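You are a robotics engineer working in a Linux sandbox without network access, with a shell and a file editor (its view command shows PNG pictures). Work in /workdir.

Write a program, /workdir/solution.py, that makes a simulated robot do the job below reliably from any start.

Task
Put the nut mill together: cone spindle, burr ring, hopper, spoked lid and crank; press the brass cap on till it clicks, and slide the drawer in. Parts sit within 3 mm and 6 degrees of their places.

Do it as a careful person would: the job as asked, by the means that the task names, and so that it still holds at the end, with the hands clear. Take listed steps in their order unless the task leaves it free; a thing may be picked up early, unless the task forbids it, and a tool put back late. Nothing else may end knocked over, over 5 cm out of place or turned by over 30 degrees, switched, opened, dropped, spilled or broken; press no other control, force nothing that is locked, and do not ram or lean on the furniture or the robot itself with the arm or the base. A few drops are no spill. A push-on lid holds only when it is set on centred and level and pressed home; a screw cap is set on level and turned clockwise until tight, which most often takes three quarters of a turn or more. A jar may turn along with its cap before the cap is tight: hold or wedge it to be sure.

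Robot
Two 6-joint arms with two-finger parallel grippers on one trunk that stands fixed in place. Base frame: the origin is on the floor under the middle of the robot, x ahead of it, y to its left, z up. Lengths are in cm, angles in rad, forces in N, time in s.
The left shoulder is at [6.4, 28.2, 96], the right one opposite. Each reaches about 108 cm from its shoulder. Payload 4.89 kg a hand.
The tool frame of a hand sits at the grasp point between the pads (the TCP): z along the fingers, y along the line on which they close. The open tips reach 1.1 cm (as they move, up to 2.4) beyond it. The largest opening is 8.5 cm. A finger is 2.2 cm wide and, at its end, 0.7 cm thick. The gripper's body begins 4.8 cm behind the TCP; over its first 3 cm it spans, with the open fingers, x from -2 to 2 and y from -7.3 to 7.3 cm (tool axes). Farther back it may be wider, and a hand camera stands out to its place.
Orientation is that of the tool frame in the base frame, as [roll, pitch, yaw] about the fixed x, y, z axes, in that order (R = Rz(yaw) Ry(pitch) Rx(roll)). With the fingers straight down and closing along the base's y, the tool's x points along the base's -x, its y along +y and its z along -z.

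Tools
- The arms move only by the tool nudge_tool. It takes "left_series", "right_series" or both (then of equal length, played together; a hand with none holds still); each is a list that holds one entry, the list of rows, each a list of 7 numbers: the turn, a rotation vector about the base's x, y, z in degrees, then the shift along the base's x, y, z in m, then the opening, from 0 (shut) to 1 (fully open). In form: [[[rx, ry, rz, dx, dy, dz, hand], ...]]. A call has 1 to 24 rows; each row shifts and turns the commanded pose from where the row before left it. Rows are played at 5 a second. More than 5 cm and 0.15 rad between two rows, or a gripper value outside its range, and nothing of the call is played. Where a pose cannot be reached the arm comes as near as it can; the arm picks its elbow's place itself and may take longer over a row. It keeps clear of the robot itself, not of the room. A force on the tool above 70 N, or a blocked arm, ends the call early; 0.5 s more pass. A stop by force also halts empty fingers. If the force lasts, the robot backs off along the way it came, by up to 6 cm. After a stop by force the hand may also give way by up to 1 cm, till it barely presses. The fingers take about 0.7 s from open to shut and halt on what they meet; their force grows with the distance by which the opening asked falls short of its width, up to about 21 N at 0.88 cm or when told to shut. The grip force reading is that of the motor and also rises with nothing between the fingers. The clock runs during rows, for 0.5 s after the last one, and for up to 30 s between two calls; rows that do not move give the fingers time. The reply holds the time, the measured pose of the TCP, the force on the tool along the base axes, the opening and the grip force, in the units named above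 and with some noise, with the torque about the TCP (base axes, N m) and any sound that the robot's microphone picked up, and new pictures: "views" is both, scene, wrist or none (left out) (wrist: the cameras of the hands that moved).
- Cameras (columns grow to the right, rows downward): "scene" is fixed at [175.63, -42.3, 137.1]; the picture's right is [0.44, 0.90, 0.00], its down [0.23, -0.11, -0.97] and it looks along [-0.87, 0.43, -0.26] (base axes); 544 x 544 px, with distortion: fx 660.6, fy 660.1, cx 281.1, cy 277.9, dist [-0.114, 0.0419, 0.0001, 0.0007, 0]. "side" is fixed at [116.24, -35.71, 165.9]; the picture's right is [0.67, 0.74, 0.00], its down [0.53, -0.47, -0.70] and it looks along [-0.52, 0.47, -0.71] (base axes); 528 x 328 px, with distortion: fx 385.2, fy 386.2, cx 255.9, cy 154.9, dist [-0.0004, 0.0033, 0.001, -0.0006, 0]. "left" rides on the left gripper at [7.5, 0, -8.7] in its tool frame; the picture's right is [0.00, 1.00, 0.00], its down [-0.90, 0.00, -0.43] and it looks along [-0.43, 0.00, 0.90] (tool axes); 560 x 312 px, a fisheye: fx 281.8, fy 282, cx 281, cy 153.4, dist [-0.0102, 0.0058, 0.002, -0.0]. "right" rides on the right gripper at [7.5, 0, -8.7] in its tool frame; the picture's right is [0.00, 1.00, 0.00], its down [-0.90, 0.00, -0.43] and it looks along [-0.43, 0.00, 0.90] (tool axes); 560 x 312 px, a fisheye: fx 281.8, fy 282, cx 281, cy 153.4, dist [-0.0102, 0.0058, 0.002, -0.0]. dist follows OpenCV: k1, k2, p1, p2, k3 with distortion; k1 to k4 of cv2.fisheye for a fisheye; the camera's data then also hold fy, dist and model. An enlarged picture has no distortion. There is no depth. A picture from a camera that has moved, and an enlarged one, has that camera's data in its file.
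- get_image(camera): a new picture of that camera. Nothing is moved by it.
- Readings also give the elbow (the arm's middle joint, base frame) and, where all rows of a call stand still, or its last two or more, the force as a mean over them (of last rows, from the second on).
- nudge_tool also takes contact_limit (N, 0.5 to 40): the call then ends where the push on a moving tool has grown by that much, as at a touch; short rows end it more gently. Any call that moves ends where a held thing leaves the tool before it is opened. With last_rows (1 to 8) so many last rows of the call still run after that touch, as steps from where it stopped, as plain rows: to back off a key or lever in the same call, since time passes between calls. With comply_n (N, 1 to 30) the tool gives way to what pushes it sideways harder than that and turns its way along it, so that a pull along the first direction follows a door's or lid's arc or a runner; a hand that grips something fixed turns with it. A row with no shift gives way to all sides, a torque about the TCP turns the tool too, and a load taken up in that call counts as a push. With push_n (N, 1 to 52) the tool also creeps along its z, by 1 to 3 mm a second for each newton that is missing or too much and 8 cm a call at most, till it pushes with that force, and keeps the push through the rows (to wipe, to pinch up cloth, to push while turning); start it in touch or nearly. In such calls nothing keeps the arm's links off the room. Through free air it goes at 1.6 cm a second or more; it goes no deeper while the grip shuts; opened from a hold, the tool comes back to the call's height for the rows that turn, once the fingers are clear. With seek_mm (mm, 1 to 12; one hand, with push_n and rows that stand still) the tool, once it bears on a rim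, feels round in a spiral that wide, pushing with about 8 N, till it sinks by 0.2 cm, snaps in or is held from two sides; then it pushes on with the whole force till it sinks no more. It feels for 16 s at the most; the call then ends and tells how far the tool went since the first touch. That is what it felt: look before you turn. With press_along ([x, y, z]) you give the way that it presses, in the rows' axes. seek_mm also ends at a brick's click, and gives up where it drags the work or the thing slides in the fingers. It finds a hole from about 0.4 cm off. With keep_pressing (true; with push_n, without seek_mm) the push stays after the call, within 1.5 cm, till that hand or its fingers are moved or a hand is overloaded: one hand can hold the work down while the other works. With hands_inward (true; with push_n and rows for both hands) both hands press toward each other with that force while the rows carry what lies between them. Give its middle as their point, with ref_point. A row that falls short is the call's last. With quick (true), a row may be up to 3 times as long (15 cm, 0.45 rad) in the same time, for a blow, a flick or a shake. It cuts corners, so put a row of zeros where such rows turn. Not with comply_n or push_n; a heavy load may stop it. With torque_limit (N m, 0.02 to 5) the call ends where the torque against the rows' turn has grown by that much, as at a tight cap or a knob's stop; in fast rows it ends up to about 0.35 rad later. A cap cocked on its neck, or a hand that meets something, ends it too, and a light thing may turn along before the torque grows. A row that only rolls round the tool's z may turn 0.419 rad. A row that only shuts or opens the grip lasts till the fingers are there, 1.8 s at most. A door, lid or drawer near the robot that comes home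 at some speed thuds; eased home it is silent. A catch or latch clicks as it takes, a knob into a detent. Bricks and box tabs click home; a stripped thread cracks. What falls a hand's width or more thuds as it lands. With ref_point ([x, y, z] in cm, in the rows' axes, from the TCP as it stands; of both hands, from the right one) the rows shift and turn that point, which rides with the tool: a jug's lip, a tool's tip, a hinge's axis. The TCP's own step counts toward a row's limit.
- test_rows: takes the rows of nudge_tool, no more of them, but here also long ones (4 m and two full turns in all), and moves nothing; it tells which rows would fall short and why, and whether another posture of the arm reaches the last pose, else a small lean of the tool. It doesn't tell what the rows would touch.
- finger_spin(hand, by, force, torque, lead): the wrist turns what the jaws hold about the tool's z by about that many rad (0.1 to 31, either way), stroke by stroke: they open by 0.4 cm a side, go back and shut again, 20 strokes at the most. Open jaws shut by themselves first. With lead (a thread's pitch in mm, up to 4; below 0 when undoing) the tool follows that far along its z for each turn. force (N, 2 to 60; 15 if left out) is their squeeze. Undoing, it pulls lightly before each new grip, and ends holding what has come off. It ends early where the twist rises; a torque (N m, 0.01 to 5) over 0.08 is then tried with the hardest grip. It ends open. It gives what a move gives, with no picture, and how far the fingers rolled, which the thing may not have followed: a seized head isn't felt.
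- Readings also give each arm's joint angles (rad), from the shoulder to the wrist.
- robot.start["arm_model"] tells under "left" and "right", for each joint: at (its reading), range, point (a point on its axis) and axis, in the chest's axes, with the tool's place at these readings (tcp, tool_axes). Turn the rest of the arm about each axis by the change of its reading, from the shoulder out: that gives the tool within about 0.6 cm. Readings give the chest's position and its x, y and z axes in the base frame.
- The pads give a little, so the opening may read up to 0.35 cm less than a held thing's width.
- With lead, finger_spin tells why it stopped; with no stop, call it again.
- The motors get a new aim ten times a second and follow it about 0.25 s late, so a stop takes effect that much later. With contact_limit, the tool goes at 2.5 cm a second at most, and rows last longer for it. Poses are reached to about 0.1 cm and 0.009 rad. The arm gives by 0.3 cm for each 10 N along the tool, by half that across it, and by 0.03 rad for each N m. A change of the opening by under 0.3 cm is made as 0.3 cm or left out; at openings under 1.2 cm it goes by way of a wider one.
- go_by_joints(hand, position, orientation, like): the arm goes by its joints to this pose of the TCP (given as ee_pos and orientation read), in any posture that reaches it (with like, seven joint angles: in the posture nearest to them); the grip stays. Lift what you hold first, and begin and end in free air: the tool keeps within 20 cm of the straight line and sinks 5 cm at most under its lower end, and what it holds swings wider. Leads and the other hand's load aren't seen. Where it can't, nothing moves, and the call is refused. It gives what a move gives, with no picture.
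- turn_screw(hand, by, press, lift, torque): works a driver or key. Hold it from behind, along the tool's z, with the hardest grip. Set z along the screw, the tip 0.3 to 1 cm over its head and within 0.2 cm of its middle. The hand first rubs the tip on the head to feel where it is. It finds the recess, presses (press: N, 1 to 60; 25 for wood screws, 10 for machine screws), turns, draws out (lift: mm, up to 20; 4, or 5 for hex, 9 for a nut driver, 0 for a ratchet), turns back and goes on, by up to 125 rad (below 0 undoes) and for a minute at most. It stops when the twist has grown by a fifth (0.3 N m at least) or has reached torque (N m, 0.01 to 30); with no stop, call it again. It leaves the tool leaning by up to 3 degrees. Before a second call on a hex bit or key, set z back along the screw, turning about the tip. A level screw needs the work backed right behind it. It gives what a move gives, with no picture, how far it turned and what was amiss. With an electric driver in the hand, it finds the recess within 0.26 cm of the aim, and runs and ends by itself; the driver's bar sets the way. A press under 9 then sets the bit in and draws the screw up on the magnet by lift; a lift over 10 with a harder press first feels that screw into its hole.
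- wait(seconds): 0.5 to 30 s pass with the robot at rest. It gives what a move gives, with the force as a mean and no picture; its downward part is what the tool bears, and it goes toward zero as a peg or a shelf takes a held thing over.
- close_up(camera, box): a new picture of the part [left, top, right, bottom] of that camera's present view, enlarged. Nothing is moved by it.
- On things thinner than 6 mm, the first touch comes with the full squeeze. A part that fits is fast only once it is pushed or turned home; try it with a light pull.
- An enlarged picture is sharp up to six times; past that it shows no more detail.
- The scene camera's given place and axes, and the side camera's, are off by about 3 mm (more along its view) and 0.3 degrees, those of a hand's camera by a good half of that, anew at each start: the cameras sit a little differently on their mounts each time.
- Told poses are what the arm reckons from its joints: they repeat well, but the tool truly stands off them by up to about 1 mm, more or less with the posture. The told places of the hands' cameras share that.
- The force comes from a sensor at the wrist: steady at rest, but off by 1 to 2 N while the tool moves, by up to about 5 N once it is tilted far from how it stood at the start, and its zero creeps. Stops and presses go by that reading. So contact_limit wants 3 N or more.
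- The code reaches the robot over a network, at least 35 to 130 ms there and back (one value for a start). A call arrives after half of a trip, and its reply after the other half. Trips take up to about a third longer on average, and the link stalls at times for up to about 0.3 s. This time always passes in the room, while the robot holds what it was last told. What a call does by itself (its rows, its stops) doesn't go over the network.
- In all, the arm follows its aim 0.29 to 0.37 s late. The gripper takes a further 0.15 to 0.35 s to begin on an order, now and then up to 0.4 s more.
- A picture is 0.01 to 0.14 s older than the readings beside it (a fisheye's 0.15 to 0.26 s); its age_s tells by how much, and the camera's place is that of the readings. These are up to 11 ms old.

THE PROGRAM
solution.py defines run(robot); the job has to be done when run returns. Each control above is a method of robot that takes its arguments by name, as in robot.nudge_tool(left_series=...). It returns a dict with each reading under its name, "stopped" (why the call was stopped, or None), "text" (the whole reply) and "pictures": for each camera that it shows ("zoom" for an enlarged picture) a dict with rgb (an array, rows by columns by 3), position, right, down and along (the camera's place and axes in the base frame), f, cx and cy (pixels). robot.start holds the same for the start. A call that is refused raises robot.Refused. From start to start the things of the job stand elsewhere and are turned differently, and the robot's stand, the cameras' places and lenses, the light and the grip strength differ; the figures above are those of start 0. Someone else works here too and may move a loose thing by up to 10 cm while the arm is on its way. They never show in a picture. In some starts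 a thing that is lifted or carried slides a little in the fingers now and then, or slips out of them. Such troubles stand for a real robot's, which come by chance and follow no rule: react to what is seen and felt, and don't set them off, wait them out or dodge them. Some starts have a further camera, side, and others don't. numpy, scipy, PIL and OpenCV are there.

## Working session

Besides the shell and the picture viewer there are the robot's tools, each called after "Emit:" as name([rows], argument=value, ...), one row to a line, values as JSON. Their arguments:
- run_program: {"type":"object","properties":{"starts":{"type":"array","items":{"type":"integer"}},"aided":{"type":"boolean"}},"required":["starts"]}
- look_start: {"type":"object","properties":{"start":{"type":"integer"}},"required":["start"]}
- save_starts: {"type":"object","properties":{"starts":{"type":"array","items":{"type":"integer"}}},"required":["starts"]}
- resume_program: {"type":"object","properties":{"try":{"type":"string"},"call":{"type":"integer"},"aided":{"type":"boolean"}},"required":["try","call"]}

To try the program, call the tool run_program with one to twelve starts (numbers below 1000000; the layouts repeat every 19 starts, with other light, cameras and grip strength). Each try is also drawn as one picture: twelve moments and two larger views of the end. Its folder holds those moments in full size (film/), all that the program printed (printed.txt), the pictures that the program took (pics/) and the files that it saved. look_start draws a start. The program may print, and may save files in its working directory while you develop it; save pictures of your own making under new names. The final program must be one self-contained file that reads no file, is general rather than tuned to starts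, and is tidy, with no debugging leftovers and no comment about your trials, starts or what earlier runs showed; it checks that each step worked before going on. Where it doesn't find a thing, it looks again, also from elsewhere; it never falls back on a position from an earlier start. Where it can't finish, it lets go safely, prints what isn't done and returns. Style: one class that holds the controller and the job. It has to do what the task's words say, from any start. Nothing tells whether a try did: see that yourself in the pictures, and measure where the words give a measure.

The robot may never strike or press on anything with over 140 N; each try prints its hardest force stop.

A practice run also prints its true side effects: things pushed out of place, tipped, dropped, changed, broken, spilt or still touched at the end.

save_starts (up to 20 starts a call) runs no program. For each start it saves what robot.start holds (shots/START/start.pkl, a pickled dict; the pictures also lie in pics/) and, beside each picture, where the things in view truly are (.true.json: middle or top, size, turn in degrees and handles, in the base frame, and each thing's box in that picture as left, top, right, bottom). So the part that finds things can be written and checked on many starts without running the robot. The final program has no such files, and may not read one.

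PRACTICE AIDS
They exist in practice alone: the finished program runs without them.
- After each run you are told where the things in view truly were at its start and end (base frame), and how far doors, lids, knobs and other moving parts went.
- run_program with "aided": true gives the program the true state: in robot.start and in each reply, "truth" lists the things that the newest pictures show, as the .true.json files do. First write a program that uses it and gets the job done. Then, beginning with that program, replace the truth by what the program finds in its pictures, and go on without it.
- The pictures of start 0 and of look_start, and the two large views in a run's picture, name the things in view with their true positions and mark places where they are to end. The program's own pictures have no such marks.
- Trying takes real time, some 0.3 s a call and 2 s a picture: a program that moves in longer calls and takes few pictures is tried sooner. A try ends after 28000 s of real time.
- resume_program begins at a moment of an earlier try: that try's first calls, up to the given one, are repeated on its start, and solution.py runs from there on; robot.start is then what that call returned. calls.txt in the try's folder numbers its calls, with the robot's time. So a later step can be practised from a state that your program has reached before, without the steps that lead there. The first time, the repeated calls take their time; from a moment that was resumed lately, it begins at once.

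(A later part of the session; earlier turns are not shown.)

Emit:
run_program(starts=[101,105,118,119,120,121,122,123,124])

```text
start 101: the program ran to its end; ended at 759 s after 346 calls; force stops 0; side effects: none; picture: runs/030_start101/film.png
truly, at the start (base frame, cm): nut mill case middle [82.5, 4.7, 94.2], turned -89.0 degrees; cone spindle middle [83.7, 23.7, 97.1], turned -76.0 degrees; burr ring middle [70.3, -4.0, 91.2], turned 49.0 degrees; hopper middle [87.9, -16.2, 92.7], turned 84.0 degrees; spoked lid middle [73.5, -19.3, 91.3], turned -147.0 degrees; crank middle [78.3, 41.3, 92.0], turned -93.0 degrees; mill drawer middle [70.9, 24.3, 92.2], turned 23.0 degrees; brass cap middle [93.0, 6.9, 90.9], turned 21.0 degrees
truly, at the end (base frame, cm): nut mill case middle [82.4, 0.3, 94.2], turned -88.0 degrees; cone spindle middle [82.4, 0.3, 101.7], turned -88.0 degrees; burr ring middle [82.4, 0.3, 98.5], turned 92.0 degrees; hopper middle [82.4, 0.3, 101.2], turned 85.0 degrees; spoked lid middle [82.4, 0.3, 104.6], turned -147.0 degrees; crank middle [82.5, -4.0, 107.8], turned -88.0 degrees; mill drawer middle [79.9, 0.1, 93.2], turned -88.0 degrees; brass cap middle [82.3, 0.2, 108.3], turned 5.0 degrees
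truly, parts that move: kitchen scale tare button slides from 0 (shut) to 2 (open) mm: -0 at the start, -0 to -0 on the way, -0 at the end
t413 Setback: the crank is not where it was.

start 105: the program ran to its end; ended at 912 s after 406 calls; force stops 0; side effects: none; picture: runs/030_start105/film.png
truly, at the start (base frame, cm): nut mill case middle [67.1, 12.3, 94.2], turned -109.0 degrees; cone spindle middle [72.8, 27.4, 97.1], turned -82.0 degrees; burr ring middle [53.1, 11.5, 91.2], turned -126.0 degrees; hopper middle [62.7, -3.2, 92.7], turned -84.0 degrees; spoked lid middle [60.8, -18.0, 91.3], turned 82.0 degrees; crank middle [59.5, 47.7, 92.0], turned -95.0 degrees; mill drawer middle [57.6, 29.9, 92.2], turned -102.0 degrees; brass cap middle [49.2, 45.9, 90.9], turned 134.0 degrees; teaspoon middle [78.5, -12.0, 90.7], turned -82.0 degrees; spindle block middle [72.8, 27.4, 90.9], turned -82.0 degrees; dried date middle [80.2, 4.4, 91.5], turned -95.0 degrees; kitchen scale tare button middle [88.4, -16.5, 91.9], slid to -0.0 (shut 0.0, open 0.2)
truly, at the end (base frame, cm): nut mill case middle [67.1, 12.3, 94.2], turned -109.0 degrees; cone spindle middle [67.0, 12.3, 101.7], turned -109.0 degrees; burr ring middle [67.1, 12.3, 98.5], turned -110.0 degrees; hopper middle [67.1, 12.4, 101.2], turned -88.0 degrees; spoked lid middle [67.1, 12.4, 104.6], turned 78.0 degrees; crank middle [62.0, 51.1, 91.4], turned -24.0 degrees; mill drawer middle [57.6, 29.9, 92.2], turned -102.0 degrees; brass cap middle [49.2, 45.9, 90.9], turned 134.0 degrees
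truly, parts that move: kitchen scale tare button slides from 0 (shut) to 2 (open) mm: -0 at the start, -0 to -0 on the way, -0 at the end
t301 !SLIP lid at [ 59.5   -2.34 108.61] yaw 113.2 lean 0.3 case [67.09 12.33] heard thud
t301 Setback: the lid slipped out of the fingers.
t555 Setback: the crank cannot be lined up with its seat.
t568 Setback: the arm was stopped on its way.
t569 Setback: the arm was stopped on its way.
t570 Setback: the arm was stopped on its way.
t748 !SLIP crank at [60.09 54.87 96.31] yaw -107.8 lean 44.1 case [67.19 12.39] heard 
t748 Setback: the crank slipped out of the fingers.
t906 !SLIP crank at [58.71 53.2  92.88] yaw -12.1 lean 76.3 case [67.19 12.4 ] heard 
t906 Setback: the crank slipped out of the fingers.
t912 Not done: mounting the crank, mounting the cap, mounting the drawer, shutting the drawer

start 118: the program ran to its end; ended at 558 s after 272 calls; force stops 0; side effects: none; picture: runs/030_start118/film.png
truly, at the start (base frame, cm): nut mill case middle [73.7, 7.1, 94.2], turned -82.0 degrees; cone spindle middle [75.3, 24.3, 97.1], turned -113.0 degrees; burr ring middle [60.0, 1.7, 91.2], turned -17.0 degrees; hopper middle [76.3, -11.4, 92.7], turned 35.0 degrees; spoked lid middle [60.7, -10.8, 91.3], turned 77.0 degrees; crank middle [64.9, 43.4, 92.0], turned -77.0 degrees; mill drawer middle [61.1, 24.2, 92.2], turned -172.0 degrees; brass cap middle [86.6, 15.1, 90.9], turned 16.0 degrees
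truly, at the end (base frame, cm): nut mill case middle [73.7, 7.1, 94.2], turned -82.0 degrees; cone spindle middle [73.7, 7.1, 101.7], turned -85.0 degrees; burr ring middle [73.7, 7.1, 98.5], turned -83.0 degrees; hopper middle [73.7, 7.0, 101.2], turned 41.0 degrees; spoked lid middle [73.7, 7.1, 104.6], turned 83.0 degrees; crank middle [74.1, 2.9, 107.8], turned -85.0 degrees; mill drawer middle [71.2, 6.8, 93.2], turned -82.0 degrees; brass cap middle [73.7, 7.0, 108.3], turned 9.0 degrees
truly, parts that move: kitchen scale tare button slides from 0 (shut) to 2 (open) mm: -0 at the start, -0 to -0 on the way, -0 at the end

start 119: the program ran to its end; ended at 592 s after 275 calls; force stops 0; side effects: none; picture: runs/030_start119/film.png
truly, at the start (base frame, cm): nut mill case middle [69.3, 6.2, 94.2], turned -98.0 degrees; cone spindle middle [75.8, 24.8, 97.1], turned -116.0 degrees; burr ring middle [55.6, -4.4, 91.2], turned -62.0 degrees; hopper middle [74.0, -8.4, 92.7], turned -94.0 degrees; spoked lid middle [59.1, -18.2, 91.3], turned -79.0 degrees; crank middle [64.0, 37.6, 92.0], turned -125.0 degrees; mill drawer middle [61.7, 24.8, 92.2], turned 103.0 degrees; brass cap middle [59.0, 9.2, 90.9], turned -111.0 degrees; spindle block middle [75.8, 24.8, 90.9], turned -116.0 degrees
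truly, at the end (base frame, cm): nut mill case middle [69.3, 6.2, 94.2], turned -98.0 degrees; cone spindle middle [69.3, 6.1, 101.7], turned -99.0 degrees; burr ring middle [69.3, 6.1, 98.5], turned -98.0 degrees; hopper middle [69.3, 6.1, 101.2], turned -100.0 degrees; spoked lid middle [69.3, 6.1, 104.6], turned -82.0 degrees; crank middle [68.6, 1.9, 107.8], turned -99.0 degrees; mill drawer middle [66.8, 6.6, 93.2], turned -98.0 degrees; brass cap middle [69.3, 6.0, 108.3], turned -105.0 degrees
truly, parts that move: hanging ring turns from -80 (shut) to 80 (open) degrees: -0 at the start, -0 to -0 on the way, -0 at the end; kitchen scale tare button slides from 0 (shut) to 2 (open) mm: -0 at the start, -0 to -0 on the way, -0 at the end

start 120: the program ran to its end; ended at 600 s after 288 calls; force stops 0; side effects: none; picture: runs/030_start120/film.png
truly, at the start (base frame, cm): nut mill case middle [82.5, 4.7, 94.2], turned -89.0 degrees; cone spindle middle [83.7, 23.7, 97.1], turned -76.0 degrees; burr ring middle [70.3, -4.0, 91.2], turned 49.0 degrees; hopper middle [87.9, -16.2, 92.7], turned 84.0 degrees; spoked lid middle [73.5, -19.3, 91.3], turned -147.0 degrees; crank middle [78.3, 41.3, 92.0], turned -93.0 degrees; mill drawer middle [70.9, 24.3, 92.2], turned 23.0 degrees; brass cap middle [93.0, 6.9, 90.9], turned 21.0 degrees
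truly, at the end (base frame, cm): nut mill case middle [82.3, 0.4, 94.2], turned -89.0 degrees; cone spindle middle [82.3, 0.3, 101.7], turned -89.0 degrees; burr ring middle [82.3, 0.3, 98.5], turned 91.0 degrees; hopper middle [82.2, 0.3, 101.2], turned 83.0 degrees; spoked lid middle [82.3, 0.4, 104.6], turned -142.0 degrees; crank middle [82.3, -3.9, 107.8], turned -90.0 degrees; mill drawer middle [79.8, 0.3, 93.2], turned -89.0 degrees; brass cap middle [82.3, 0.3, 108.3], turned 7.0 degrees
truly, parts that move: kitchen scale tare button slides from 0 (shut) to 2 (open) mm: -0 at the start, -0 to -0 on the way, -0 at the end

start 121: the program ran to its end; ended at 663 s after 319 calls; force stops 0; side effects: none; picture: runs/030_start121/film.png
truly, at the start (base frame, cm): nut mill case middle [78.9, 14.5, 94.2], turned -93.0 degrees; cone spindle middle [79.7, 31.3, 97.1], turned -127.0 degrees; burr ring middle [65.6, 5.5, 91.2], turned -63.0 degrees; hopper middle [78.6, -1.9, 92.7], turned -156.0 degrees; spoked lid middle [65.4, -15.7, 91.3], turned 100.0 degrees; crank middle [90.5, 18.8, 92.0], turned -88.0 degrees; mill drawer middle [64.5, 19.3, 92.2], turned -9.0 degrees; brass cap middle [76.5, 38.9, 90.9], turned -51.0 degrees; spindle block middle [79.7, 31.3, 90.9], turned -127.0 degrees
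truly, at the end (base frame, cm): nut mill case middle [78.9, 14.5, 94.2], turned -93.0 degrees; cone spindle middle [78.9, 14.5, 101.7], turned -92.0 degrees; burr ring middle [78.9, 14.5, 98.5], turned -93.0 degrees; hopper middle [78.9, 14.6, 101.2], turned -148.0 degrees; spoked lid middle [78.9, 14.5, 104.6], turned 102.0 degrees; crank middle [78.7, 10.3, 107.8], turned -92.0 degrees; mill drawer middle [76.4, 14.7, 93.2], turned -93.0 degrees; brass cap middle [78.9, 14.4, 108.3], turned -54.0 degrees
truly, parts that move: kitchen scale tare button slides from 0 (shut) to 2 (open) mm: -0 at the start, -0 to -0 on the way, -0 at the end

start 122: the program ran to its end; ended at 946 s after 430 calls; force stops 0; side effects: none; picture: runs/030_start122/film.png
truly, at the start (base frame, cm): nut mill case middle [75.7, -3.6, 94.2], turned 93.0 degrees; cone spindle middle [80.5, 15.8, 97.1], turned -61.0 degrees; burr ring middle [61.8, -1.5, 91.2], turned 138.0 degrees; hopper middle [77.8, -21.8, 92.7], turned -17.0 degrees; spoked lid middle [64.1, -18.4, 91.3], turned 170.0 degrees; crank middle [67.1, 25.3, 92.0], turned 124.0 degrees; mill drawer middle [66.2, 11.2, 92.2], turned 97.0 degrees; brass cap middle [59.7, 34.4, 90.9], turned -179.0 degrees
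truly, at the end (base frame, cm): nut mill case middle [75.7, -3.5, 94.2], turned -157.0 degrees; cone spindle middle [75.8, -3.4, 101.7], turned -67.0 degrees; burr ring middle [75.8, -3.5, 98.5], turned -156.0 degrees; hopper middle [75.8, -3.5, 101.2], turned -5.0 degrees; spoked lid middle [75.7, -3.5, 104.6], turned 174.0 degrees; crank middle [79.6, -1.8, 107.8], turned 23.0 degrees; mill drawer middle [74.8, -1.1, 93.2], turned -157.0 degrees; brass cap middle [75.8, -3.4, 108.3], turned 174.0 degrees
truly, parts that move: kitchen scale tare button slides from 0 (shut) to 2 (open) mm: -0 at the start, -0 to -0 on the way, -0 at the end
t421 Setback: the crank is not where it was.
t695 Setback: the case is not where it was.

start 123: the program ran to its end; ended at 589 s after 285 calls; force stops 0; side effects: none; picture: runs/030_start123/film.png
truly, at the start (base frame, cm): nut mill case middle [64.0, 2.0, 94.2], turned -90.0 degrees; cone spindle middle [70.0, 15.7, 97.1], turned -125.0 degrees; burr ring middle [47.1, -0.5, 91.2], turned 124.0 degrees; hopper middle [59.7, -11.7, 92.7], turned -166.0 degrees; spoked lid middle [52.8, -26.5, 91.3], turned 95.0 degrees; crank middle [63.5, 31.9, 92.0], turned 58.0 degrees; mill drawer middle [54.2, 16.8, 92.2], turned -88.0 degrees; brass cap middle [50.4, 30.1, 90.9], turned -65.0 degrees; spindle block middle [70.0, 15.7, 90.9], turned -125.0 degrees
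truly, at the end (base frame, cm): nut mill case middle [64.0, 2.0, 94.2], turned -90.0 degrees; cone spindle middle [64.0, 2.0, 101.7], turned -89.0 degrees; burr ring middle [63.9, 2.0, 98.5], turned 90.0 degrees; hopper middle [63.9, 1.9, 101.2], turned -167.0 degrees; spoked lid middle [64.0, 1.9, 104.6], turned 90.0 degrees; crank middle [63.9, 6.2, 107.8], turned 91.0 degrees; mill drawer middle [61.5, 1.9, 93.2], turned -90.0 degrees; brass cap middle [64.0, 2.0, 108.3], turned -64.0 degrees
truly, parts that move: hanging ring turns from -80 (shut) to 80 (open) degrees: -0 at the start, -0 to -0 on the way, -0 at the end; kitchen scale tare button slides from 0 (shut) to 2 (open) mm: -0 at the start, -0 to -0 on the way, -0 at the end

start 124: the program ran to its end; ended at 544 s after 268 calls; force stops 0; side effects: none; picture: runs/030_start124/film.png
truly, at the start (base frame, cm): nut mill case middle [67.1, 12.3, 94.2], turned -109.0 degrees; cone spindle middle [72.8, 27.4, 97.1], turned -82.0 degrees; burr ring middle [53.1, 11.5, 91.2], turned -126.0 degrees; hopper middle [62.7, -3.2, 92.7], turned -84.0 degrees; spoked lid middle [60.8, -17.9, 91.3], turned 82.0 degrees; crank middle [59.4, 47.7, 92.0], turned -95.0 degrees; mill drawer middle [57.6, 29.9, 92.2], turned -102.0 degrees; brass cap middle [49.2, 45.9, 90.9], turned 134.0 degrees; spindle block middle [72.8, 27.4, 90.9], turned -82.0 degrees; teaspoon middle [78.5, -12.0, 90.7], turned -82.0 degrees
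truly, at the end (base frame, cm): nut mill case middle [67.1, 12.3, 94.2], turned -109.0 degrees; cone spindle middle [67.0, 12.3, 101.7], turned -111.0 degrees; burr ring middle [67.1, 12.4, 98.5], turned -109.0 degrees; hopper middle [67.1, 12.3, 101.2], turned -90.0 degrees; spoked lid middle [67.0, 12.3, 104.6], turned 78.0 degrees; crank middle [65.5, 8.3, 107.8], turned -111.0 degrees; mill drawer middle [64.7, 13.2, 93.2], turned -109.0 degrees; brass cap middle [67.0, 12.2, 108.3], turned 120.0 degrees
truly, parts that move: kitchen scale tare button slides from 0 (shut) to 2 (open) mm: -0 at the start, -0 to -0 on the way, -0 at the end
```

```bash
cd /workdir; ls; wc -l src/*.py; ls runs | tail -20
```

```text
dev
dev.sh
mk.sh
pics
runs
shots
solution.py
src
src_c4
src_c5
src_c7
src_c8
start0
tools
  336 src/a_geometry.py
  311 src/b_vision.py
  126 src/c_arm.py
 1058 src/d_job.py
 1831 total
028_start112
028_start113
029_start101
029_start102
029_start105
029_start107
029_start109
029_start114
029_start115
029_start116
029_start117
030_start101
030_start105
030_start118
030_start119
030_start120
030_start121
030_start122
030_start123
030_start124
```

```bash
cd /workdir; cat src/d_job.py
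```

```text
# ---------------------------------------------------------------- the job

# width: of the part between the pads. opening: on the way in and out. spots: (bearing in the
# part's frame, ahead, aside) of the grip. heights: of the pads' lowest corner. tilts: the cost of
# each tilt of the hand. frame: in which all this is given.
Grip = namedtuple("Grip", "width opening spots heights tilts frame", defaults=[np.eye(4)])
# place: in the case's frame. way: out of the seat. depth: how far out it first touches.
# clear: how far out it is free to move sideways. guide: the part it is lined up on.
Seat = namedtuple("Seat", "place yaws way depth clear guide")
Plan = namedtuple("Plan", "hand grip hold goal cost")


def tilts_near(best):
    return {tilt: ((tilt - best) / 22) ** 2 for tilt in (-25, -12, 0, 12, 25, 35, 45, 60)}


def flipped(height):
    return shift(z=height) @ turn(y=180)


ROUND, SQUARE = range(0, 360, 15), range(0, 360, 90)
CENTRED = [(about, 0, 0) for about in ROUND]
CLEAR_OF_LUGS = [(about, 0, 0) for about in ROUND if 40 < about % 180 < 140]
ON_THE_TOP_PLATE = [(about, 0, aside) for about in (90, 270) for aside in (-4.35, 4.35)]
ON_THE_RIM = [(about, 0, aside) for about in ROUND for aside in (-4.78, 4.78)]
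GRIPS = {
    "case": Grip(3.5, 5.3, ON_THE_TOP_PLATE, [7.5], tilts_near(0)),
    "spindle": Grip(1.2, 3.6, CENTRED, [8.3], tilts_near(25)),
    "ring": Grip(5.15, 7.0, CLEAR_OF_LUGS, [1.35], tilts_near(35)),
    "hopper": Grip(0.35, 2.2, ON_THE_RIM, [4.45], tilts_near(0)),
    "lid": Grip(2.6, 4.4, CENTRED, [1.3], tilts_near(25)),
    "crank": Grip(2.4, 4.0, [(a, 0, 0) for a in ROUND if 40 < a < 320], [0.6], tilts_near(25)),
    "cap": Grip(2.1, 3.8, CENTRED, [0.25], tilts_near(25)),
    "drawer": Grip(7.2, 8.5, [(180, -x, 0) for x in (0.8, 2.4, 2.8)], [1.7], {25: 0, 30: 0.2}),
}
ASTRIDE_KNOB = Grip(3.2, 3.2, [(0, 8.4, 0), (180, -8.4, 0)], [1.2], tilts_near(35))
ON_THE_CAP = Grip(0.0, 0.0, CENTRED, [2.2], tilts_near(0))

# A part that has fallen is turned upright, by way of its side if it is upside down.
STEEP = {tilt: (abs(tilt) / 65) ** 4 for tilt in (-90, -65, -55, -45, -30, 0, 30, 45, 55, 65, 90)}
LYING_SPINDLE = Grip(1.2, 2.6, CENTRED, [4.8, 6.3, 7.8], {45: 0.5, 55: 0.0, 65: 0.5, 75: 2.0})
ANYHOW = {tilt: ((tilt - 90) / 40) ** 2 for tilt in range(45, 136, 15)}
FROM_BELOW = {
    "ring": Grip(5.15, 7.0, CLEAR_OF_LUGS, [0.3], STEEP, flipped(2.4)),
    "hopper": Grip(6.06, 7.8, CENTRED, [4.3], STEEP, flipped(5.5)),
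    "cap": Grip(2.1, 3.8, CENTRED, [0.2], STEEP, flipped(1.82)),
}
ON_ITS_SIDE = {
    "spindle": [turn(y=96.8)], "hopper": [turn(y=66)], "cap": [turn(y=90)],
    "ring": [turn(y=90) @ turn(z=roll) for roll in (0, -35, 35)],
    "crank": [turn(z=90 * side) @ turn(y=3) @ turn(x=75 * side) for side in (1, -1)],
}
LEANING = {"spindle": [turn(y=angle) for angle in (15, 25, 35, 45, 80)]}

SEATS = {
    "spindle": Seat(shift(z=5.13), SQUARE, UP, 1.35, 4.6, "case"),
    "ring": Seat(shift(z=7.3), (0, 180), UP, 1.2, 12.2, "case"),
    "hopper": Seat(shift(z=8.5), ROUND, UP, 1.2, 11.0, "ring"),
    "lid": Seat(shift(z=13.25), ROUND, UP, 5.15, 6.3, "spindle"),
    "crank": Seat(shift(z=16.1), SQUARE, UP, 2.3, 3.4, "spindle"),
    "cap": Seat(shift(z=17.52), ROUND, UP, 0.8, 2.0, "spindle"),
    "drawer": Seat(shift(5.2, 0, 1.14), (0,), np.array([1.0, 0, 0]), 5.9, 6.4, "case"),
}
IN_THE_BLOCK = shift(z=0.5)
DRAWER_HOME = shift(0.6, 0, 0.97)
DRAWER_LANE = np.array([(x, y, z) for x in np.arange(7, 20.1, 1) for y in np.arange(-5, 5.1, 1)
                        for z in (1, 3) if x < 18.1 or z > 2 > abs(y)])

YAWS = {"case": range(0, 180, 5), "hopper": [0], "lid": range(0, 120, 6), "drawer": range(0, 360, 4),
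        "crank": range(0, 360, 4), "block": range(0, 90, 6), "ring": range(0, 180, 15), "cap": [0],
        "spindle": range(0, 90, 15)}
SURVEY_PLACES = {"left": ((1, 42), (5, 26), (-4, 10)), "right": ((-2, -28), (3, -12), (-0.5, 4))}
RISK_ALLOWED = 7.0
SURELY_THERE = 0.63
SETBACKS_ALLOWED = 12


def hold_for(grip, spot, height, tilt):
    """The tool's pose in the part's frame."""
    about, ahead, aside = spot
    tip, turned = tip_reach(grip.width), hand_turn(0, tilt)
    across = np.interp(tilt, (-60, -40, -25, 25, 40, 60), (0, 0.5, 0.5, -0.5, -0.5, 0))
    bite = apply(turned, (across, 0, tip - np.interp(abs(tilt), (55, 75), (0.3, 1.0))))
    lowest = apply(turned, [(-1.1, 0, tip), (1.1, 0, tip)])[:, 2].min()
    return grip.frame @ turn(z=about) @ shift(ahead - bite[0], aside, height - lowest) @ turned


def holds_on(grip, pose):
    """All holds of a grip, each drawn up a little if a fingertip would meet the counter."""
    holds = np.array([hold_for(grip, *way) for way in product(grip.spots, grip.heights, grip.tilts)])
    tips = [(x, y * (grip.width / 2 + 0.7), tip_reach(grip.width), 0) for x in (-1.1, 1.1) for y in (-1, 1)]
    lowest = carried(pose @ holds, np.array(tips))[..., 2].min(axis=1)
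    holds[:, :3, 3] += np.outer(np.clip(COUNTER + 0.12 - lowest, 0, 0.5), pose[2, :3])
    return holds


def rests(name, leaning=False):
    """The ways in which a part can lie, each with the yaws that tell apart how it is turned."""
    ways = [(turn(), YAWS[name])]
    ways += [(turn(y=180), YAWS[name])] if name in FROM_BELOW else []
    tipped = ON_ITS_SIDE.get(name, []) + (LEANING.get(name, []) if leaning else [])
    ways += [(turned, range(0, 360, 6)) for turned in tipped]
    return [(laid(SHAPES[name], turned), yaws) for turned, yaws in ways]


def overlap(body, others, gap=0.0):
    """Whether the (model, pose) body comes nearer than `gap` to one of the others."""
    return any(distance(*a, apply(b[1], b[0].edges[:, :3]), gap).min() < gap
               for other in others for a, b in ((body, other), (other, body)))


def from_afar(name, pose, views, others):
    """Fits a part that stands upright on the counter to the nearest of the views."""
    return fit(SHAPES[name], pose, nearest(views, pose), (0.2, 0.2, 0, 0, 0, 3), None, others)


class Setback(Exception):
    """A step went wrong and has to be tried again."""


class MillAssembler:
    def __init__(self, robot):
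        self.robot = robot
        self.readings = dict(robot.start)
        self.heard = ""
        self.hand = "right"
        self.aim = self.tool()
        self.opening = FULL_OPENING
        self.camera_error = {}
        self.parts = {}
        self.clutter = cKDTree(np.zeros((1, 3)))
        self.work_area = None
        self.mounted = []
        self.disturbed = set()
        self.last_seen = {}
        self.tried = {}
        self.put_at = {}
        self.drawer_shut = False
        self.held = None
        self.grip = None
        self.in_hand = np.eye(4)
        self.taken_from = np.eye(4)

    # ------------------------------------------------------------ moving

    def tool(self):
        pose = shift(*self.readings[self.hand + "_ee_pos"])
        angles = self.readings[self.hand + "_orientation"]
        pose[:3, :3] = Rotation.from_euler("xyz", angles).as_matrix()
        return pose

    def finger_gap(self):
        return self.readings[self.hand + "_opening"]

    def play(self, tools, **options):
        """Leads the working hand through the poses. Returns why it was stopped, if it was."""
        while len(tools):
            tools = [*straight(self.hand, self.aim, tools[0], 4.5, 8.0), *tools[1:]]
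            batch, tools = tools[:24], tools[24:]
            rows = [[*turn_between(a, b), *(b - a)[:3, 3] / 100, self.opening / FULL_OPENING]
                    for a, b in zip([self.aim, *batch], batch)]
            series = {self.hand + "_series": [np.array(rows).tolist()]}
            reply = self.robot.nudge_tool(**series, views="none", **options)
            self.readings.update(reply)
            self.heard += str(reply.get("heard", ""))
            self.aim, stopped = batch[-1], reply["stopped"]
            self.keep_track(batch, stopped)
            if self.held and (self.finger_gap() < 0.12 or "left the tool" in str(stopped)):
                name, self.held = self.held, None
                del self.parts[name]
                self.last_seen[name] = self.tool() @ self.in_hand
                raise Setback(f"the {name} slipped out of the fingers")
            if stopped or np.linalg.norm((self.aim - batch[-1])[:3, 3]) > 3:
                return stopped or "the arm fell short"
        return None

    def keep_track(self, tools, stopped):
        """Draws the aim toward the measured pose. The arm comes to rest a little off each time,
        so one reading is only half believed."""
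        now = self.tool()
        if stopped:
            self.aim = min(tools, key=lambda tool: np.linalg.norm(tool[:3, 3] - now[:3, 3]))
        off = now[:3, 3] - self.aim[:3, 3]
        share = 0.5 if np.linalg.norm(off) < 0.4 else 1.0
        place = self.aim[:3, 3] + share * off
        self.aim = turn(*share * turn_between(self.aim, now)) @ self.aim
        self.aim[:3, 3] = place

    def move(self, goal, step=1.5):
        return self.play([*straight(self.hand, self.aim, goal, step), goal])

    def feel(self, goal, step=0.1, limit=4.0):
        """A slow move that ends at a touch."""
        return self.play(straight(self.hand, self.aim, goal, step), contact_limit=limit)

    def ease(self, goal, step=0.5):
        """A slow move on which nothing should be met."""
        if self.feel(goal, step, limit=6.0):
            raise Setback("the hand met something")

    def set_fingers(self, opening):
        self.opening = opening
        self.play([self.aim] * 4)

    def bodies(self, *without):
        return [(SHAPES[name], pose) for name, pose in self.parts.items() if name not in without]

    def clearance(self, hand, tools, balls, bodies, margin):
        """For each tool pose: the room to the arm's limits, the gap to each of the bodies and
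        lastly to the counter, and each ball's gap to the clutter."""
        room, _, arm = posture(hand, tools)
        balls = np.concatenate([carried(tools, balls), arm], axis=1)
        centres, radii = balls[..., :3], balls[..., 3]
        gaps = [distance(*body, centres, radii.ravel() + margin) for body in bodies]
        gaps = (np.array(gaps + [centres[..., 2] - COUNTER]) - radii).min(axis=2)
        return room, gaps, self.clutter.query(centres, distance_upper_bound=8)[0] - radii

    def risk(self, hand, tools, balls, bodies, margin=1.5, shunned=0):
        """For each tool pose, a cost for coming near things and limits; infinite past them.
        shunned: how many of the first bodies should not even be brushed."""
        fine, costs = posture(hand, tools)[0] >= 0, np.full(len(tools), np.inf)
        room, gaps, loose = self.clearance(hand, tools[fine], balls, bodies, margin)
        cost = (np.maximum(1 - gaps / margin, 0) ** 2).sum(axis=0)
        cost += 6 * (np.maximum(1 - gaps[:shunned] / 0.7, 0) ** 2).sum(axis=0)
        crowding = np.maximum(1 - loose / (margin + 0.5), 0) ** 2
        cost += 6 * crowding.max(axis=1) + 0.1 * crowding.sum(axis=1)
        cost += 2 * np.maximum(1 - room / 4, 0) ** 2
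        cost += np.interp(gaps.min(axis=0), (-0.25, 0), (15, 0))
        costs[fine] = np.where(gaps.min(axis=0) < -0.25, np.inf, cost)
        return costs

    def room_around(self, points, names):
        gaps = [distance(SHAPES[name], self.parts[name], points, 3) for name in names]
        return np.min(gaps + [self.clutter.query(points)[0]], axis=0)

    def hazard(self, name, points):
        """How bad a place it is for the part to come down under each of the points: on other
        things, behind the case, or outside the area that the parts show to be counter."""
        ground = points * [1, 1, 0] + (COUNTER + 0.5) * UP
        inside = np.array([cv2.pointPolygonTest(self.work_area, p[:2], True) for p in ground])
        room = self.room_around(ground, set(self.parts) - {name}) - radius_of(SHAPES[name])
        behind = ground[:, 0] - self.parts["case"][0, 3]
        return (2 * np.maximum(1 - inside / 5, 0) ** 2 + 2 * np.clip(1 - room / 4, 0, 1)
                + np.maximum(behind / 8, 0) ** 2)

    def strain(self, tools):
        """The cost of passing through each tool pose, and its gap to the nearest thing."""
        balls, fall = hand_balls(self.finger_gap()), 0.0
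        if self.held:
            load = np.pad(apply(self.in_hand, SHAPES[self.held].skin), ((0, 0), (0, 1)))
            balls, load = np.vstack([balls, load]), carried(tools, load)[..., :3]
            height = np.maximum(load[..., 2].min(axis=1) - COUNTER, 0)
            fall = height / 6 + (1 + height / 10) * self.hazard(self.held, load.mean(axis=1))
        room, gaps, loose = self.clearance(self.hand, tools, balls, self.bodies(self.held), 2.5)
        gap = np.min([*gaps[:-1], 2 * gaps[-1], loose.min(axis=1) - 0.5], axis=0)
        limits = 3 * np.maximum(1 - room / 3, 0) ** 2 + 500 * (room < 0)
        return 1 + fall + limits + 8 * np.maximum(2.5 - gap, 0) ** 3, gap

    def route(self, goal):
        """A short way to the goal that is clear of everything, and low if there is a load."""
        hand, start = self.hand, self.aim
        direct = straight(hand, start, goal)
        if self.strain(direct)[0].max() < 2:
            return direct
        ends = np.array([start[:3, 3], goal[:3, 3]])
        middle = ends.mean(axis=0)
        mill = self.parts["case"][:3, 3] if "case" in self.parts else middle
        rings = [mill + compass(*ring) for ring in ((4, 120), (11, 45), (16, 40), (22, 36))]
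        places = np.vstack([ends, ends - [5, 0, 0], middle, middle + compass(10, 90), *rings,
                            (56, 25 * SIDE[hand], 0)])
        levels = [ends[:, 2].max(), *(ends[:, 2].min() + np.array([0, 4, 9, 16, 25]))]
        turns = between(hand, start, goal, (0, 0.5, 1))
        if not self.held and np.ptp(winding(hand, turns)) > 90:
            turns[1] = hand_turn(winding(hand, turns)[1], 0)
        stops = np.array([start, goal] + [shift(*([x, y, z] - tool[:3, 3])) @ tool for tool in turns
                                          for x, y, _ in places for z in levels])
        turned = np.r_[0, 1, np.repeat((0, 0.5, 1), len(places) * len(levels))]
        steps = np.c_[stops[:, :3, 3] / 3, turned * len(straight(hand, start, goal, 999))]
        legs = cheapest_way(steps, self.strain(stops)[0],
                            lambda i, j: self.strain(straight(hand, stops[i], stops[j]))[0].sum())
        return np.concatenate([straight(hand, stops[i], stops[j]) for i, j in legs])

    def travel(self, goal):
        """Follows a route to the goal; slowly and by feel where it comes near something."""
        route = self.route(goal)
        if posture(self.hand, route)[0][2:].min(initial=0) < -1:
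            raise Setback("there is no way within the arm's reach")
        near = self.strain(route)[1] < 1.2
        near[1:] |= near[:-1].copy()
        for part in np.split(np.arange(len(route)), np.flatnonzero(np.diff(near)) + 1):
            tools, caution = [*route[part], route[part[-1]]], {}
< truncated lines 292-736 >
... {name} did not stay where it was put")
        self.parts[name] = found.pose

    # ------------------------------------------------------------ the steps

    def next_part(self):
        return next((name for name in SEATS if name not in self.mounted), None)

    @contextmanager
    def supposing(self, changed):
        """Lets the parts stand as `changed` says for a while, to plan ahead."""
        real, self.parts = self.parts, {**self.parts, **changed}
        try:
            yield
        finally:
            self.parts = real

    def foresee(self, changed, steps):
        """The highest risk of the steps if the parts stood as `changed` says. A step that is too
        risky is moved to the front of the list, to be tried first next time."""
        case, cost = changed.get("case", self.parts["case"]), 0.0
        for name in steps:
            earlier = list(SEATS)[len(self.mounted):list(SEATS).index(name)]
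            with self.supposing({**{part: case @ SEATS[part].place for part in earlier}, **changed}):
                if "crank" in earlier and "crank" not in changed:
                    del self.parts["crank"]
                cost = max(cost, self.plan_mount(name).cost)
                if name == "drawer":
                    self.parts[name] = case @ SEATS[name].place
                    cost = max(cost, self.plan_push().cost)
            if cost > RISK_ALLOWED:
                steps.sort(key=lambda step: step != name)
                break
        return cost

    def choose_stand(self):
        """A plan to drag the case a little so that every part can be brought to it, the drawer
        too. None if it stands well enough as it is."""
        case = self.parts["case"]
        loose = [name for name in self.parts if name != "case"]
        steps = [name for name in SEATS if lean(self.parts[name]) < 30][::-1]
        walls = np.vstack([square(6.4, 0.7), square(6.1, 4), square(6.1, 8)])[:, :3]
        room = min(self.room_around(apply(case, walls), loose).min() - 0.2, 1.5)
        shifts = [(0, 0, 0)] + [*compass(2.5, 45), *compass(4.5, 45)]
        changes = sorted(((by, yaw) for by in shifts for yaw in range(-170, 180, 10)),
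                         key=lambda c: np.linalg.norm(c[0]) + 0.3 * c[0][0] + abs(c[1]) / 10)
        options = []
        for change in changes:
            by, yaw = change
            way = [shift(*t * np.array(by)) @ case @ turn(z=t * yaw) for t in np.linspace(1, 0, 7)]
            stays = change is changes[0]
            lane = self.room_around(apply(way[0], DRAWER_LANE), {"block"} & set(loose)).min()
            if lane < (0.7 if stays else 1.5):
                continue
            if min(self.room_around(apply(pose, walls), loose).min() for pose in way) < room:
                continue
            plan = None if stays else self.plan("case", GRIPS["case"], way[:1])
            cost = 0.0 if stays else plan.cost
            if cost <= RISK_ALLOWED:
                cost = self.foresee({"case": way[0]}, steps)
                options.append((cost, plan))
            if cost <= RISK_ALLOWED - (0 if stays else 1.5):
                break
        return min(options, key=lambda option: option[0], default=(0, None))[1]

    def drag_case(self, plan):
        """The case lags behind the hand as it turns, so it is measured on the way."""
        self.grasp("case", plan)
        with self.noting_setbacks():
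            for _ in range(3):
                goal = plan.goal @ inverse(self.in_hand)
                self.play([*straight(self.hand, self.aim, goal, 0.3, 2.0), goal])
                pose = self.measure("case", self.view_of("case"), (0.5, 0.5, 0.1, 0, 0, 8))
                self.in_hand = inverse(self.tool()) @ pose
                if np.linalg.norm(turn_between(pose, plan.goal)) < 1.5:
                    break
        self.held = "case"
        self.let_go()
        self.parts["case"] = upright(self.parts["case"])
        self.sight_case()

    def lookout(self, name, tool, back):
        """The tool's pose at the seat, drawn out and back to see past its load."""
        seat = SEATS[name]
        out = self.parts["case"][:3, :3] @ (seat.clear * seat.way + (1 - seat.way[2]) * np.r_[2, 0, 3])
        return shift(*(out - back * np.cross(UP, tool[:3, 1]) * seat.way[2])) @ tool

    def best_lookout(self, name, tool):
        guide, balls = SEATS[name].guide, hand_balls(self.finger_gap())
        marks = apply(self.parts[guide], SHAPES[guide].edges[:, :3])
        marks = marks[marks[:, 2] > marks[:, 2].max() - 2.5]
        options = []
        for back in range(2, 11):
            stand = self.lookout(name, tool, back)
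            load, fingers = (SHAPES[name], stand @ self.in_hand), carried(stand[None], balls[:-7])[0]
            eye = (stand @ CAMERA)[:3, 3]
            seen = [unhidden(marks + 0.5 * way, eye, [load], fingers) for way in np.eye(3) - 0.5]
            cost = self.risk(self.hand, stand[None], balls, self.bodies(name))[0]
            options.append((cost + 0.1 * back - 3 * np.mean(seen), back, stand))
        return min(options)[2]

    def way_in(self, name, tool):
        seat = SEATS[name]
        out = self.parts["case"][:3, :3] @ seat.way
        tools = [shift(*out * d) @ tool for d in np.linspace(0, seat.clear, 4)]
        return tools + [self.lookout(name, tool, 6)]

    def goals(self, name):
        """The poses in which the part is seated."""
        seat, base = SEATS[name], self.parts["case"].copy()
        if seat.guide == "spindle":
            top = apply(self.parts["spindle"], (0, 0, 12.8))
            base = shift(*top[:2], base[2, 3]) @ turn(z=bearing(self.parts["spindle"][:3, 0]))
        elif seat.guide == "ring":
            base[:2, 3] = apply(self.parts["ring"], (0, 0, 2.4))[:2]
        return [base @ seat.place @ turn(z=yaw) for yaw in seat.yaws]

    def plan_seating(self, name, later=0.0):
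        grip = LYING_SPINDLE if name == "spindle" and lean(self.parts[name]) > 30 else GRIPS[name]
        return self.plan(name, grip, self.goals(name), lambda tool: self.way_in(name, tool), later)

    def plan_mount(self, name):
        """The crank has to point where it leaves room for the last steps."""
        if name != "crank":
            return self.plan_seating(name)
        steps = [step for step in ("drawer", "cap") if step in self.parts]
        risks = [[self.foresee({name: goal}, steps)] for goal in self.goals(name)]
        return self.plan_seating(name, np.clip(np.array(risks) - 3, 0, 50))

    def plan_push(self):
        return self.plan("drawer", ASTRIDE_KNOB, [self.parts["case"] @ shift(x=-1.3) @ DRAWER_HOME])

    def sight_spindle(self):
        """Measures the spindle's top, which has some play and may have turned."""
        view = self.zoom(apply(self.parts["spindle"] @ shift(z=12.9), compass(1.4, 45)))
        for spread in (0.2, 0.06):
            top = self.parts["spindle"] @ shift(z=12.4)
            self.sight_mill("spindle", view, (spread, spread, 0.03, 0.3, 0.3, 90 * spread), top)

    def line_up(self, name, goal):
        """Holds the load next to its seat and measures both. Returns the pose that seats it."""
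        guide = SEATS[name].guide
        for _ in range(3):
            self.travel(self.best_lookout(name, goal @ inverse(self.in_hand)))
            self.measure_load()
            if guide == "spindle":
                self.sight_spindle()
            else:
                self.sight_case()
            if guide == "ring":
                self.sight_mill("ring", self.view_of("ring"), (0.06, 0.06, 0.02, 0, 0, 1))
            balls = hand_balls(self.finger_gap()) - [0, 0, 0, 0.3]
            others, options = self.bodies(name), []
            for pose in self.goals(name):
                way = np.array(self.way_in(name, pose @ inverse(self.in_hand))[:-1])
                swing = np.linalg.norm(turn_between(self.parts[name], pose))
                options.append((self.risk(self.hand, way, balls, others).max() + swing / 10, swing, pose))
            cost, swing, goal = min(options, key=lambda option: option[0])
            if np.isfinite(cost) and swing < 12:
                return goal
        raise Setback(f"the {name} cannot be lined up with its seat")

    def make_ready(self, name):
        """Moves a part or turns it over if it lies so that it cannot well be mounted."""
        for _ in range(6):
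            lying = lean(self.parts[name]) > 30
            cost = np.inf if lying and name != "spindle" else self.plan_seating(name).cost
            if cost <= RISK_ALLOWED or (name == "spindle" and not lying):
                return
            relay = self.plan_relay(name)
            with self.supposing({name: relay.goal}):
                pays = max(relay.cost + 3, self.plan_seating(name).cost + 1) < cost
            if not pays and not (lying and np.isinf(cost)):
                return
            self.relay(name, relay)
        raise Setback(f"the {name} cannot be got into a good grip")

    def mount(self, name):
        """Takes the part, lines it up with its seat, eases it in and lets go."""
        self.make_ready(name)
        seat, plan = SEATS[name], self.plan_mount(name)
        self.pick_up(name, plan)
        goal = self.line_up(name, plan.goal)
        out = self.parts["case"][:3, :3] @ seat.way
        self.heard = ""
        try:
            for height in (seat.clear, seat.depth + 0.7, seat.depth + 0.4):
                self.ease(shift(*out * height) @ goal @ inverse(self.in_hand))
            if not self.insert(goal, out, 2.0 if name == "drawer" else 0.35):
                raise Setback(f"the {name} does not go in")
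        except Setback:
            if self.held:
                self.feel(shift(*out * seat.clear) @ goal @ inverse(self.in_hand), 0.5, 10)
            raise
        if name == "cap":
            self.press()
            with self.noting_setbacks():
                self.centre_top()
        self.let_go()

    def clicked(self):
        return "snap" in self.heard or "click" in self.heard

    def press(self):
        for force in (10, 15, 22, 30):
            if not self.clicked():
                self.play([self.aim] * 8, push_n=force, press_along=[0, 0, -1])
        self.move(shift(z=0.25) @ self.aim, 0.1)

    def centre_top(self):
        """The crank's weight leans the spindle to the end of its play, so the cap is drawn a
        little past the mill's axis, to the other side."""
        self.measure_load()
        self.sight_case()
        wanted = self.parts["case"][:2, 3] - 0.28 * self.parts["crank"][:2, 0]
        self.feel(shift(*wanted - self.parts["cap"][:2, 3]) @ self.aim, 0.05)

    def press_cap_home(self):
        """Presses on the cap's top with the shut fingers."""
        self.reach("cap", self.plan("cap", ON_THE_CAP, [self.parts["cap"]]))
        self.feel(shift(z=-1.5) @ self.aim)
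        self.press()
        self.withdraw()

    def inspect(self, name, spread):
        """Measures the case and then a part on it, along the case's axes."""
        self.sight_case()
        frame = shift(*self.parts[name][:3, 3]) @ turn(z=bearing(self.parts["case"][:3, 0]))
        self.parts[name] = self.measure(name, self.view_of(name), spread, frame)

    def off_place(self, name, place):
        return inverse(self.parts["case"] @ place) @ self.parts[name]

    def seated(self, name):
        """Whether the part was last seen in its seat. The cap and the drawer have yet to go home."""
        off = self.off_place(name, SEATS[name].place)
        slack = {"cap": (0.5, 0.5, 1.0), "drawer": (5.0, 0.5, 0.5)}.get(name, (0.45, 0.45, 0.3))
        return (np.abs(off[:3, 3]) < slack).all() and lean(off) < 8

    def install(self, name):
        """Mounts a part until it is seen to sit in its place."""
        for _ in range(3):
            if not self.seated(name):
                self.mount(name)
                if name != "drawer":
                    self.inspect(name, (0.15, 0.15, 0.12, 1.5, 1.5, 2))
                if name == "lid":
                    self.sight_spindle()
        if not self.seated(name):
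            raise Setback(f"the {name} does not sit in its place")
        if name == "cap" and not self.clicked():
            self.press_cap_home()
        self.mounted.append(name)

    def shut_drawer(self):
        """Pushes on the drawer's front, with a fingertip on either side of its knob."""
        for force in (6, 10, 15):
            self.reach("drawer", self.plan_push())
            home, out = self.parts["case"] @ DRAWER_HOME, self.parts["case"][:3, 0]
            left = (self.parts["drawer"] - home)[:3, 3] @ out
            self.feel(shift(*out * -(left + 2.2)) @ self.aim, 0.12, force)
            tips = apply(self.tool(), [(x, 0, tip_reach(self.finger_gap())) for x in (-1, 1)])
            left = apply(inverse(home @ DRAWER_KNOB), tips)[:, 2].min()
            self.parts["drawer"] = shift(*out * left) @ home
            self.move(shift(*out * 0.8) @ self.aim, 0.4)
            self.withdraw()
            self.inspect("drawer", (0.1, 0.05, 0.02, 0, 0, 0.5))
            if self.off_place("drawer", DRAWER_HOME)[0, 3] < 0.2:
                self.drawer_shut = True
                return
        raise Setback("the drawer does not shut")

    def work(self):
        """Takes stock and does the steps that are left."""
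        self.take_stock()
        if not self.mounted:
            self.find_front()
            for _ in range(3):
                plan = self.choose_stand()
                if plan is None:
                    break
                self.drag_case(plan)
        for name in SEATS:
            if name not in self.mounted:
                self.install(name)
        self.shut_drawer()

    def recover(self):
        """Draws an empty hand up. A load is put back where it was taken from, or if there is no
        way to that place, it is set down on what lies below it."""
        if not self.held:
            self.feel(shift(z=5) @ self.aim, 0.5, 10)
        for _ in range(3):
            if self.held:
                with self.noting_setbacks():
                    self.put_down(self.taken_from)
        if self.held:
            self.feel(shift(z=COUNTER - self.aim[2, 3]) @ self.aim, 0.3)
            self.let_go()

    @contextmanager
    def noting_setbacks(self):
        try:
            yield
        except (Setback, self.robot.Refused) as setback:
            print(f"Setback: {setback}.")

    def assemble(self):
        for _ in range(SETBACKS_ALLOWED):
            with self.noting_setbacks():
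                self.work()
                break
            with self.noting_setbacks():
                self.recover()
        with self.noting_setbacks():
            self.park()
        if not self.drawer_shut:
            left = [f"mounting the {name}" for name in SEATS if name not in self.mounted]
            print("Not done:", ", ".join(left + ["shutting the drawer"]))


def run(robot):
    MillAssembler(robot).assemble()
```

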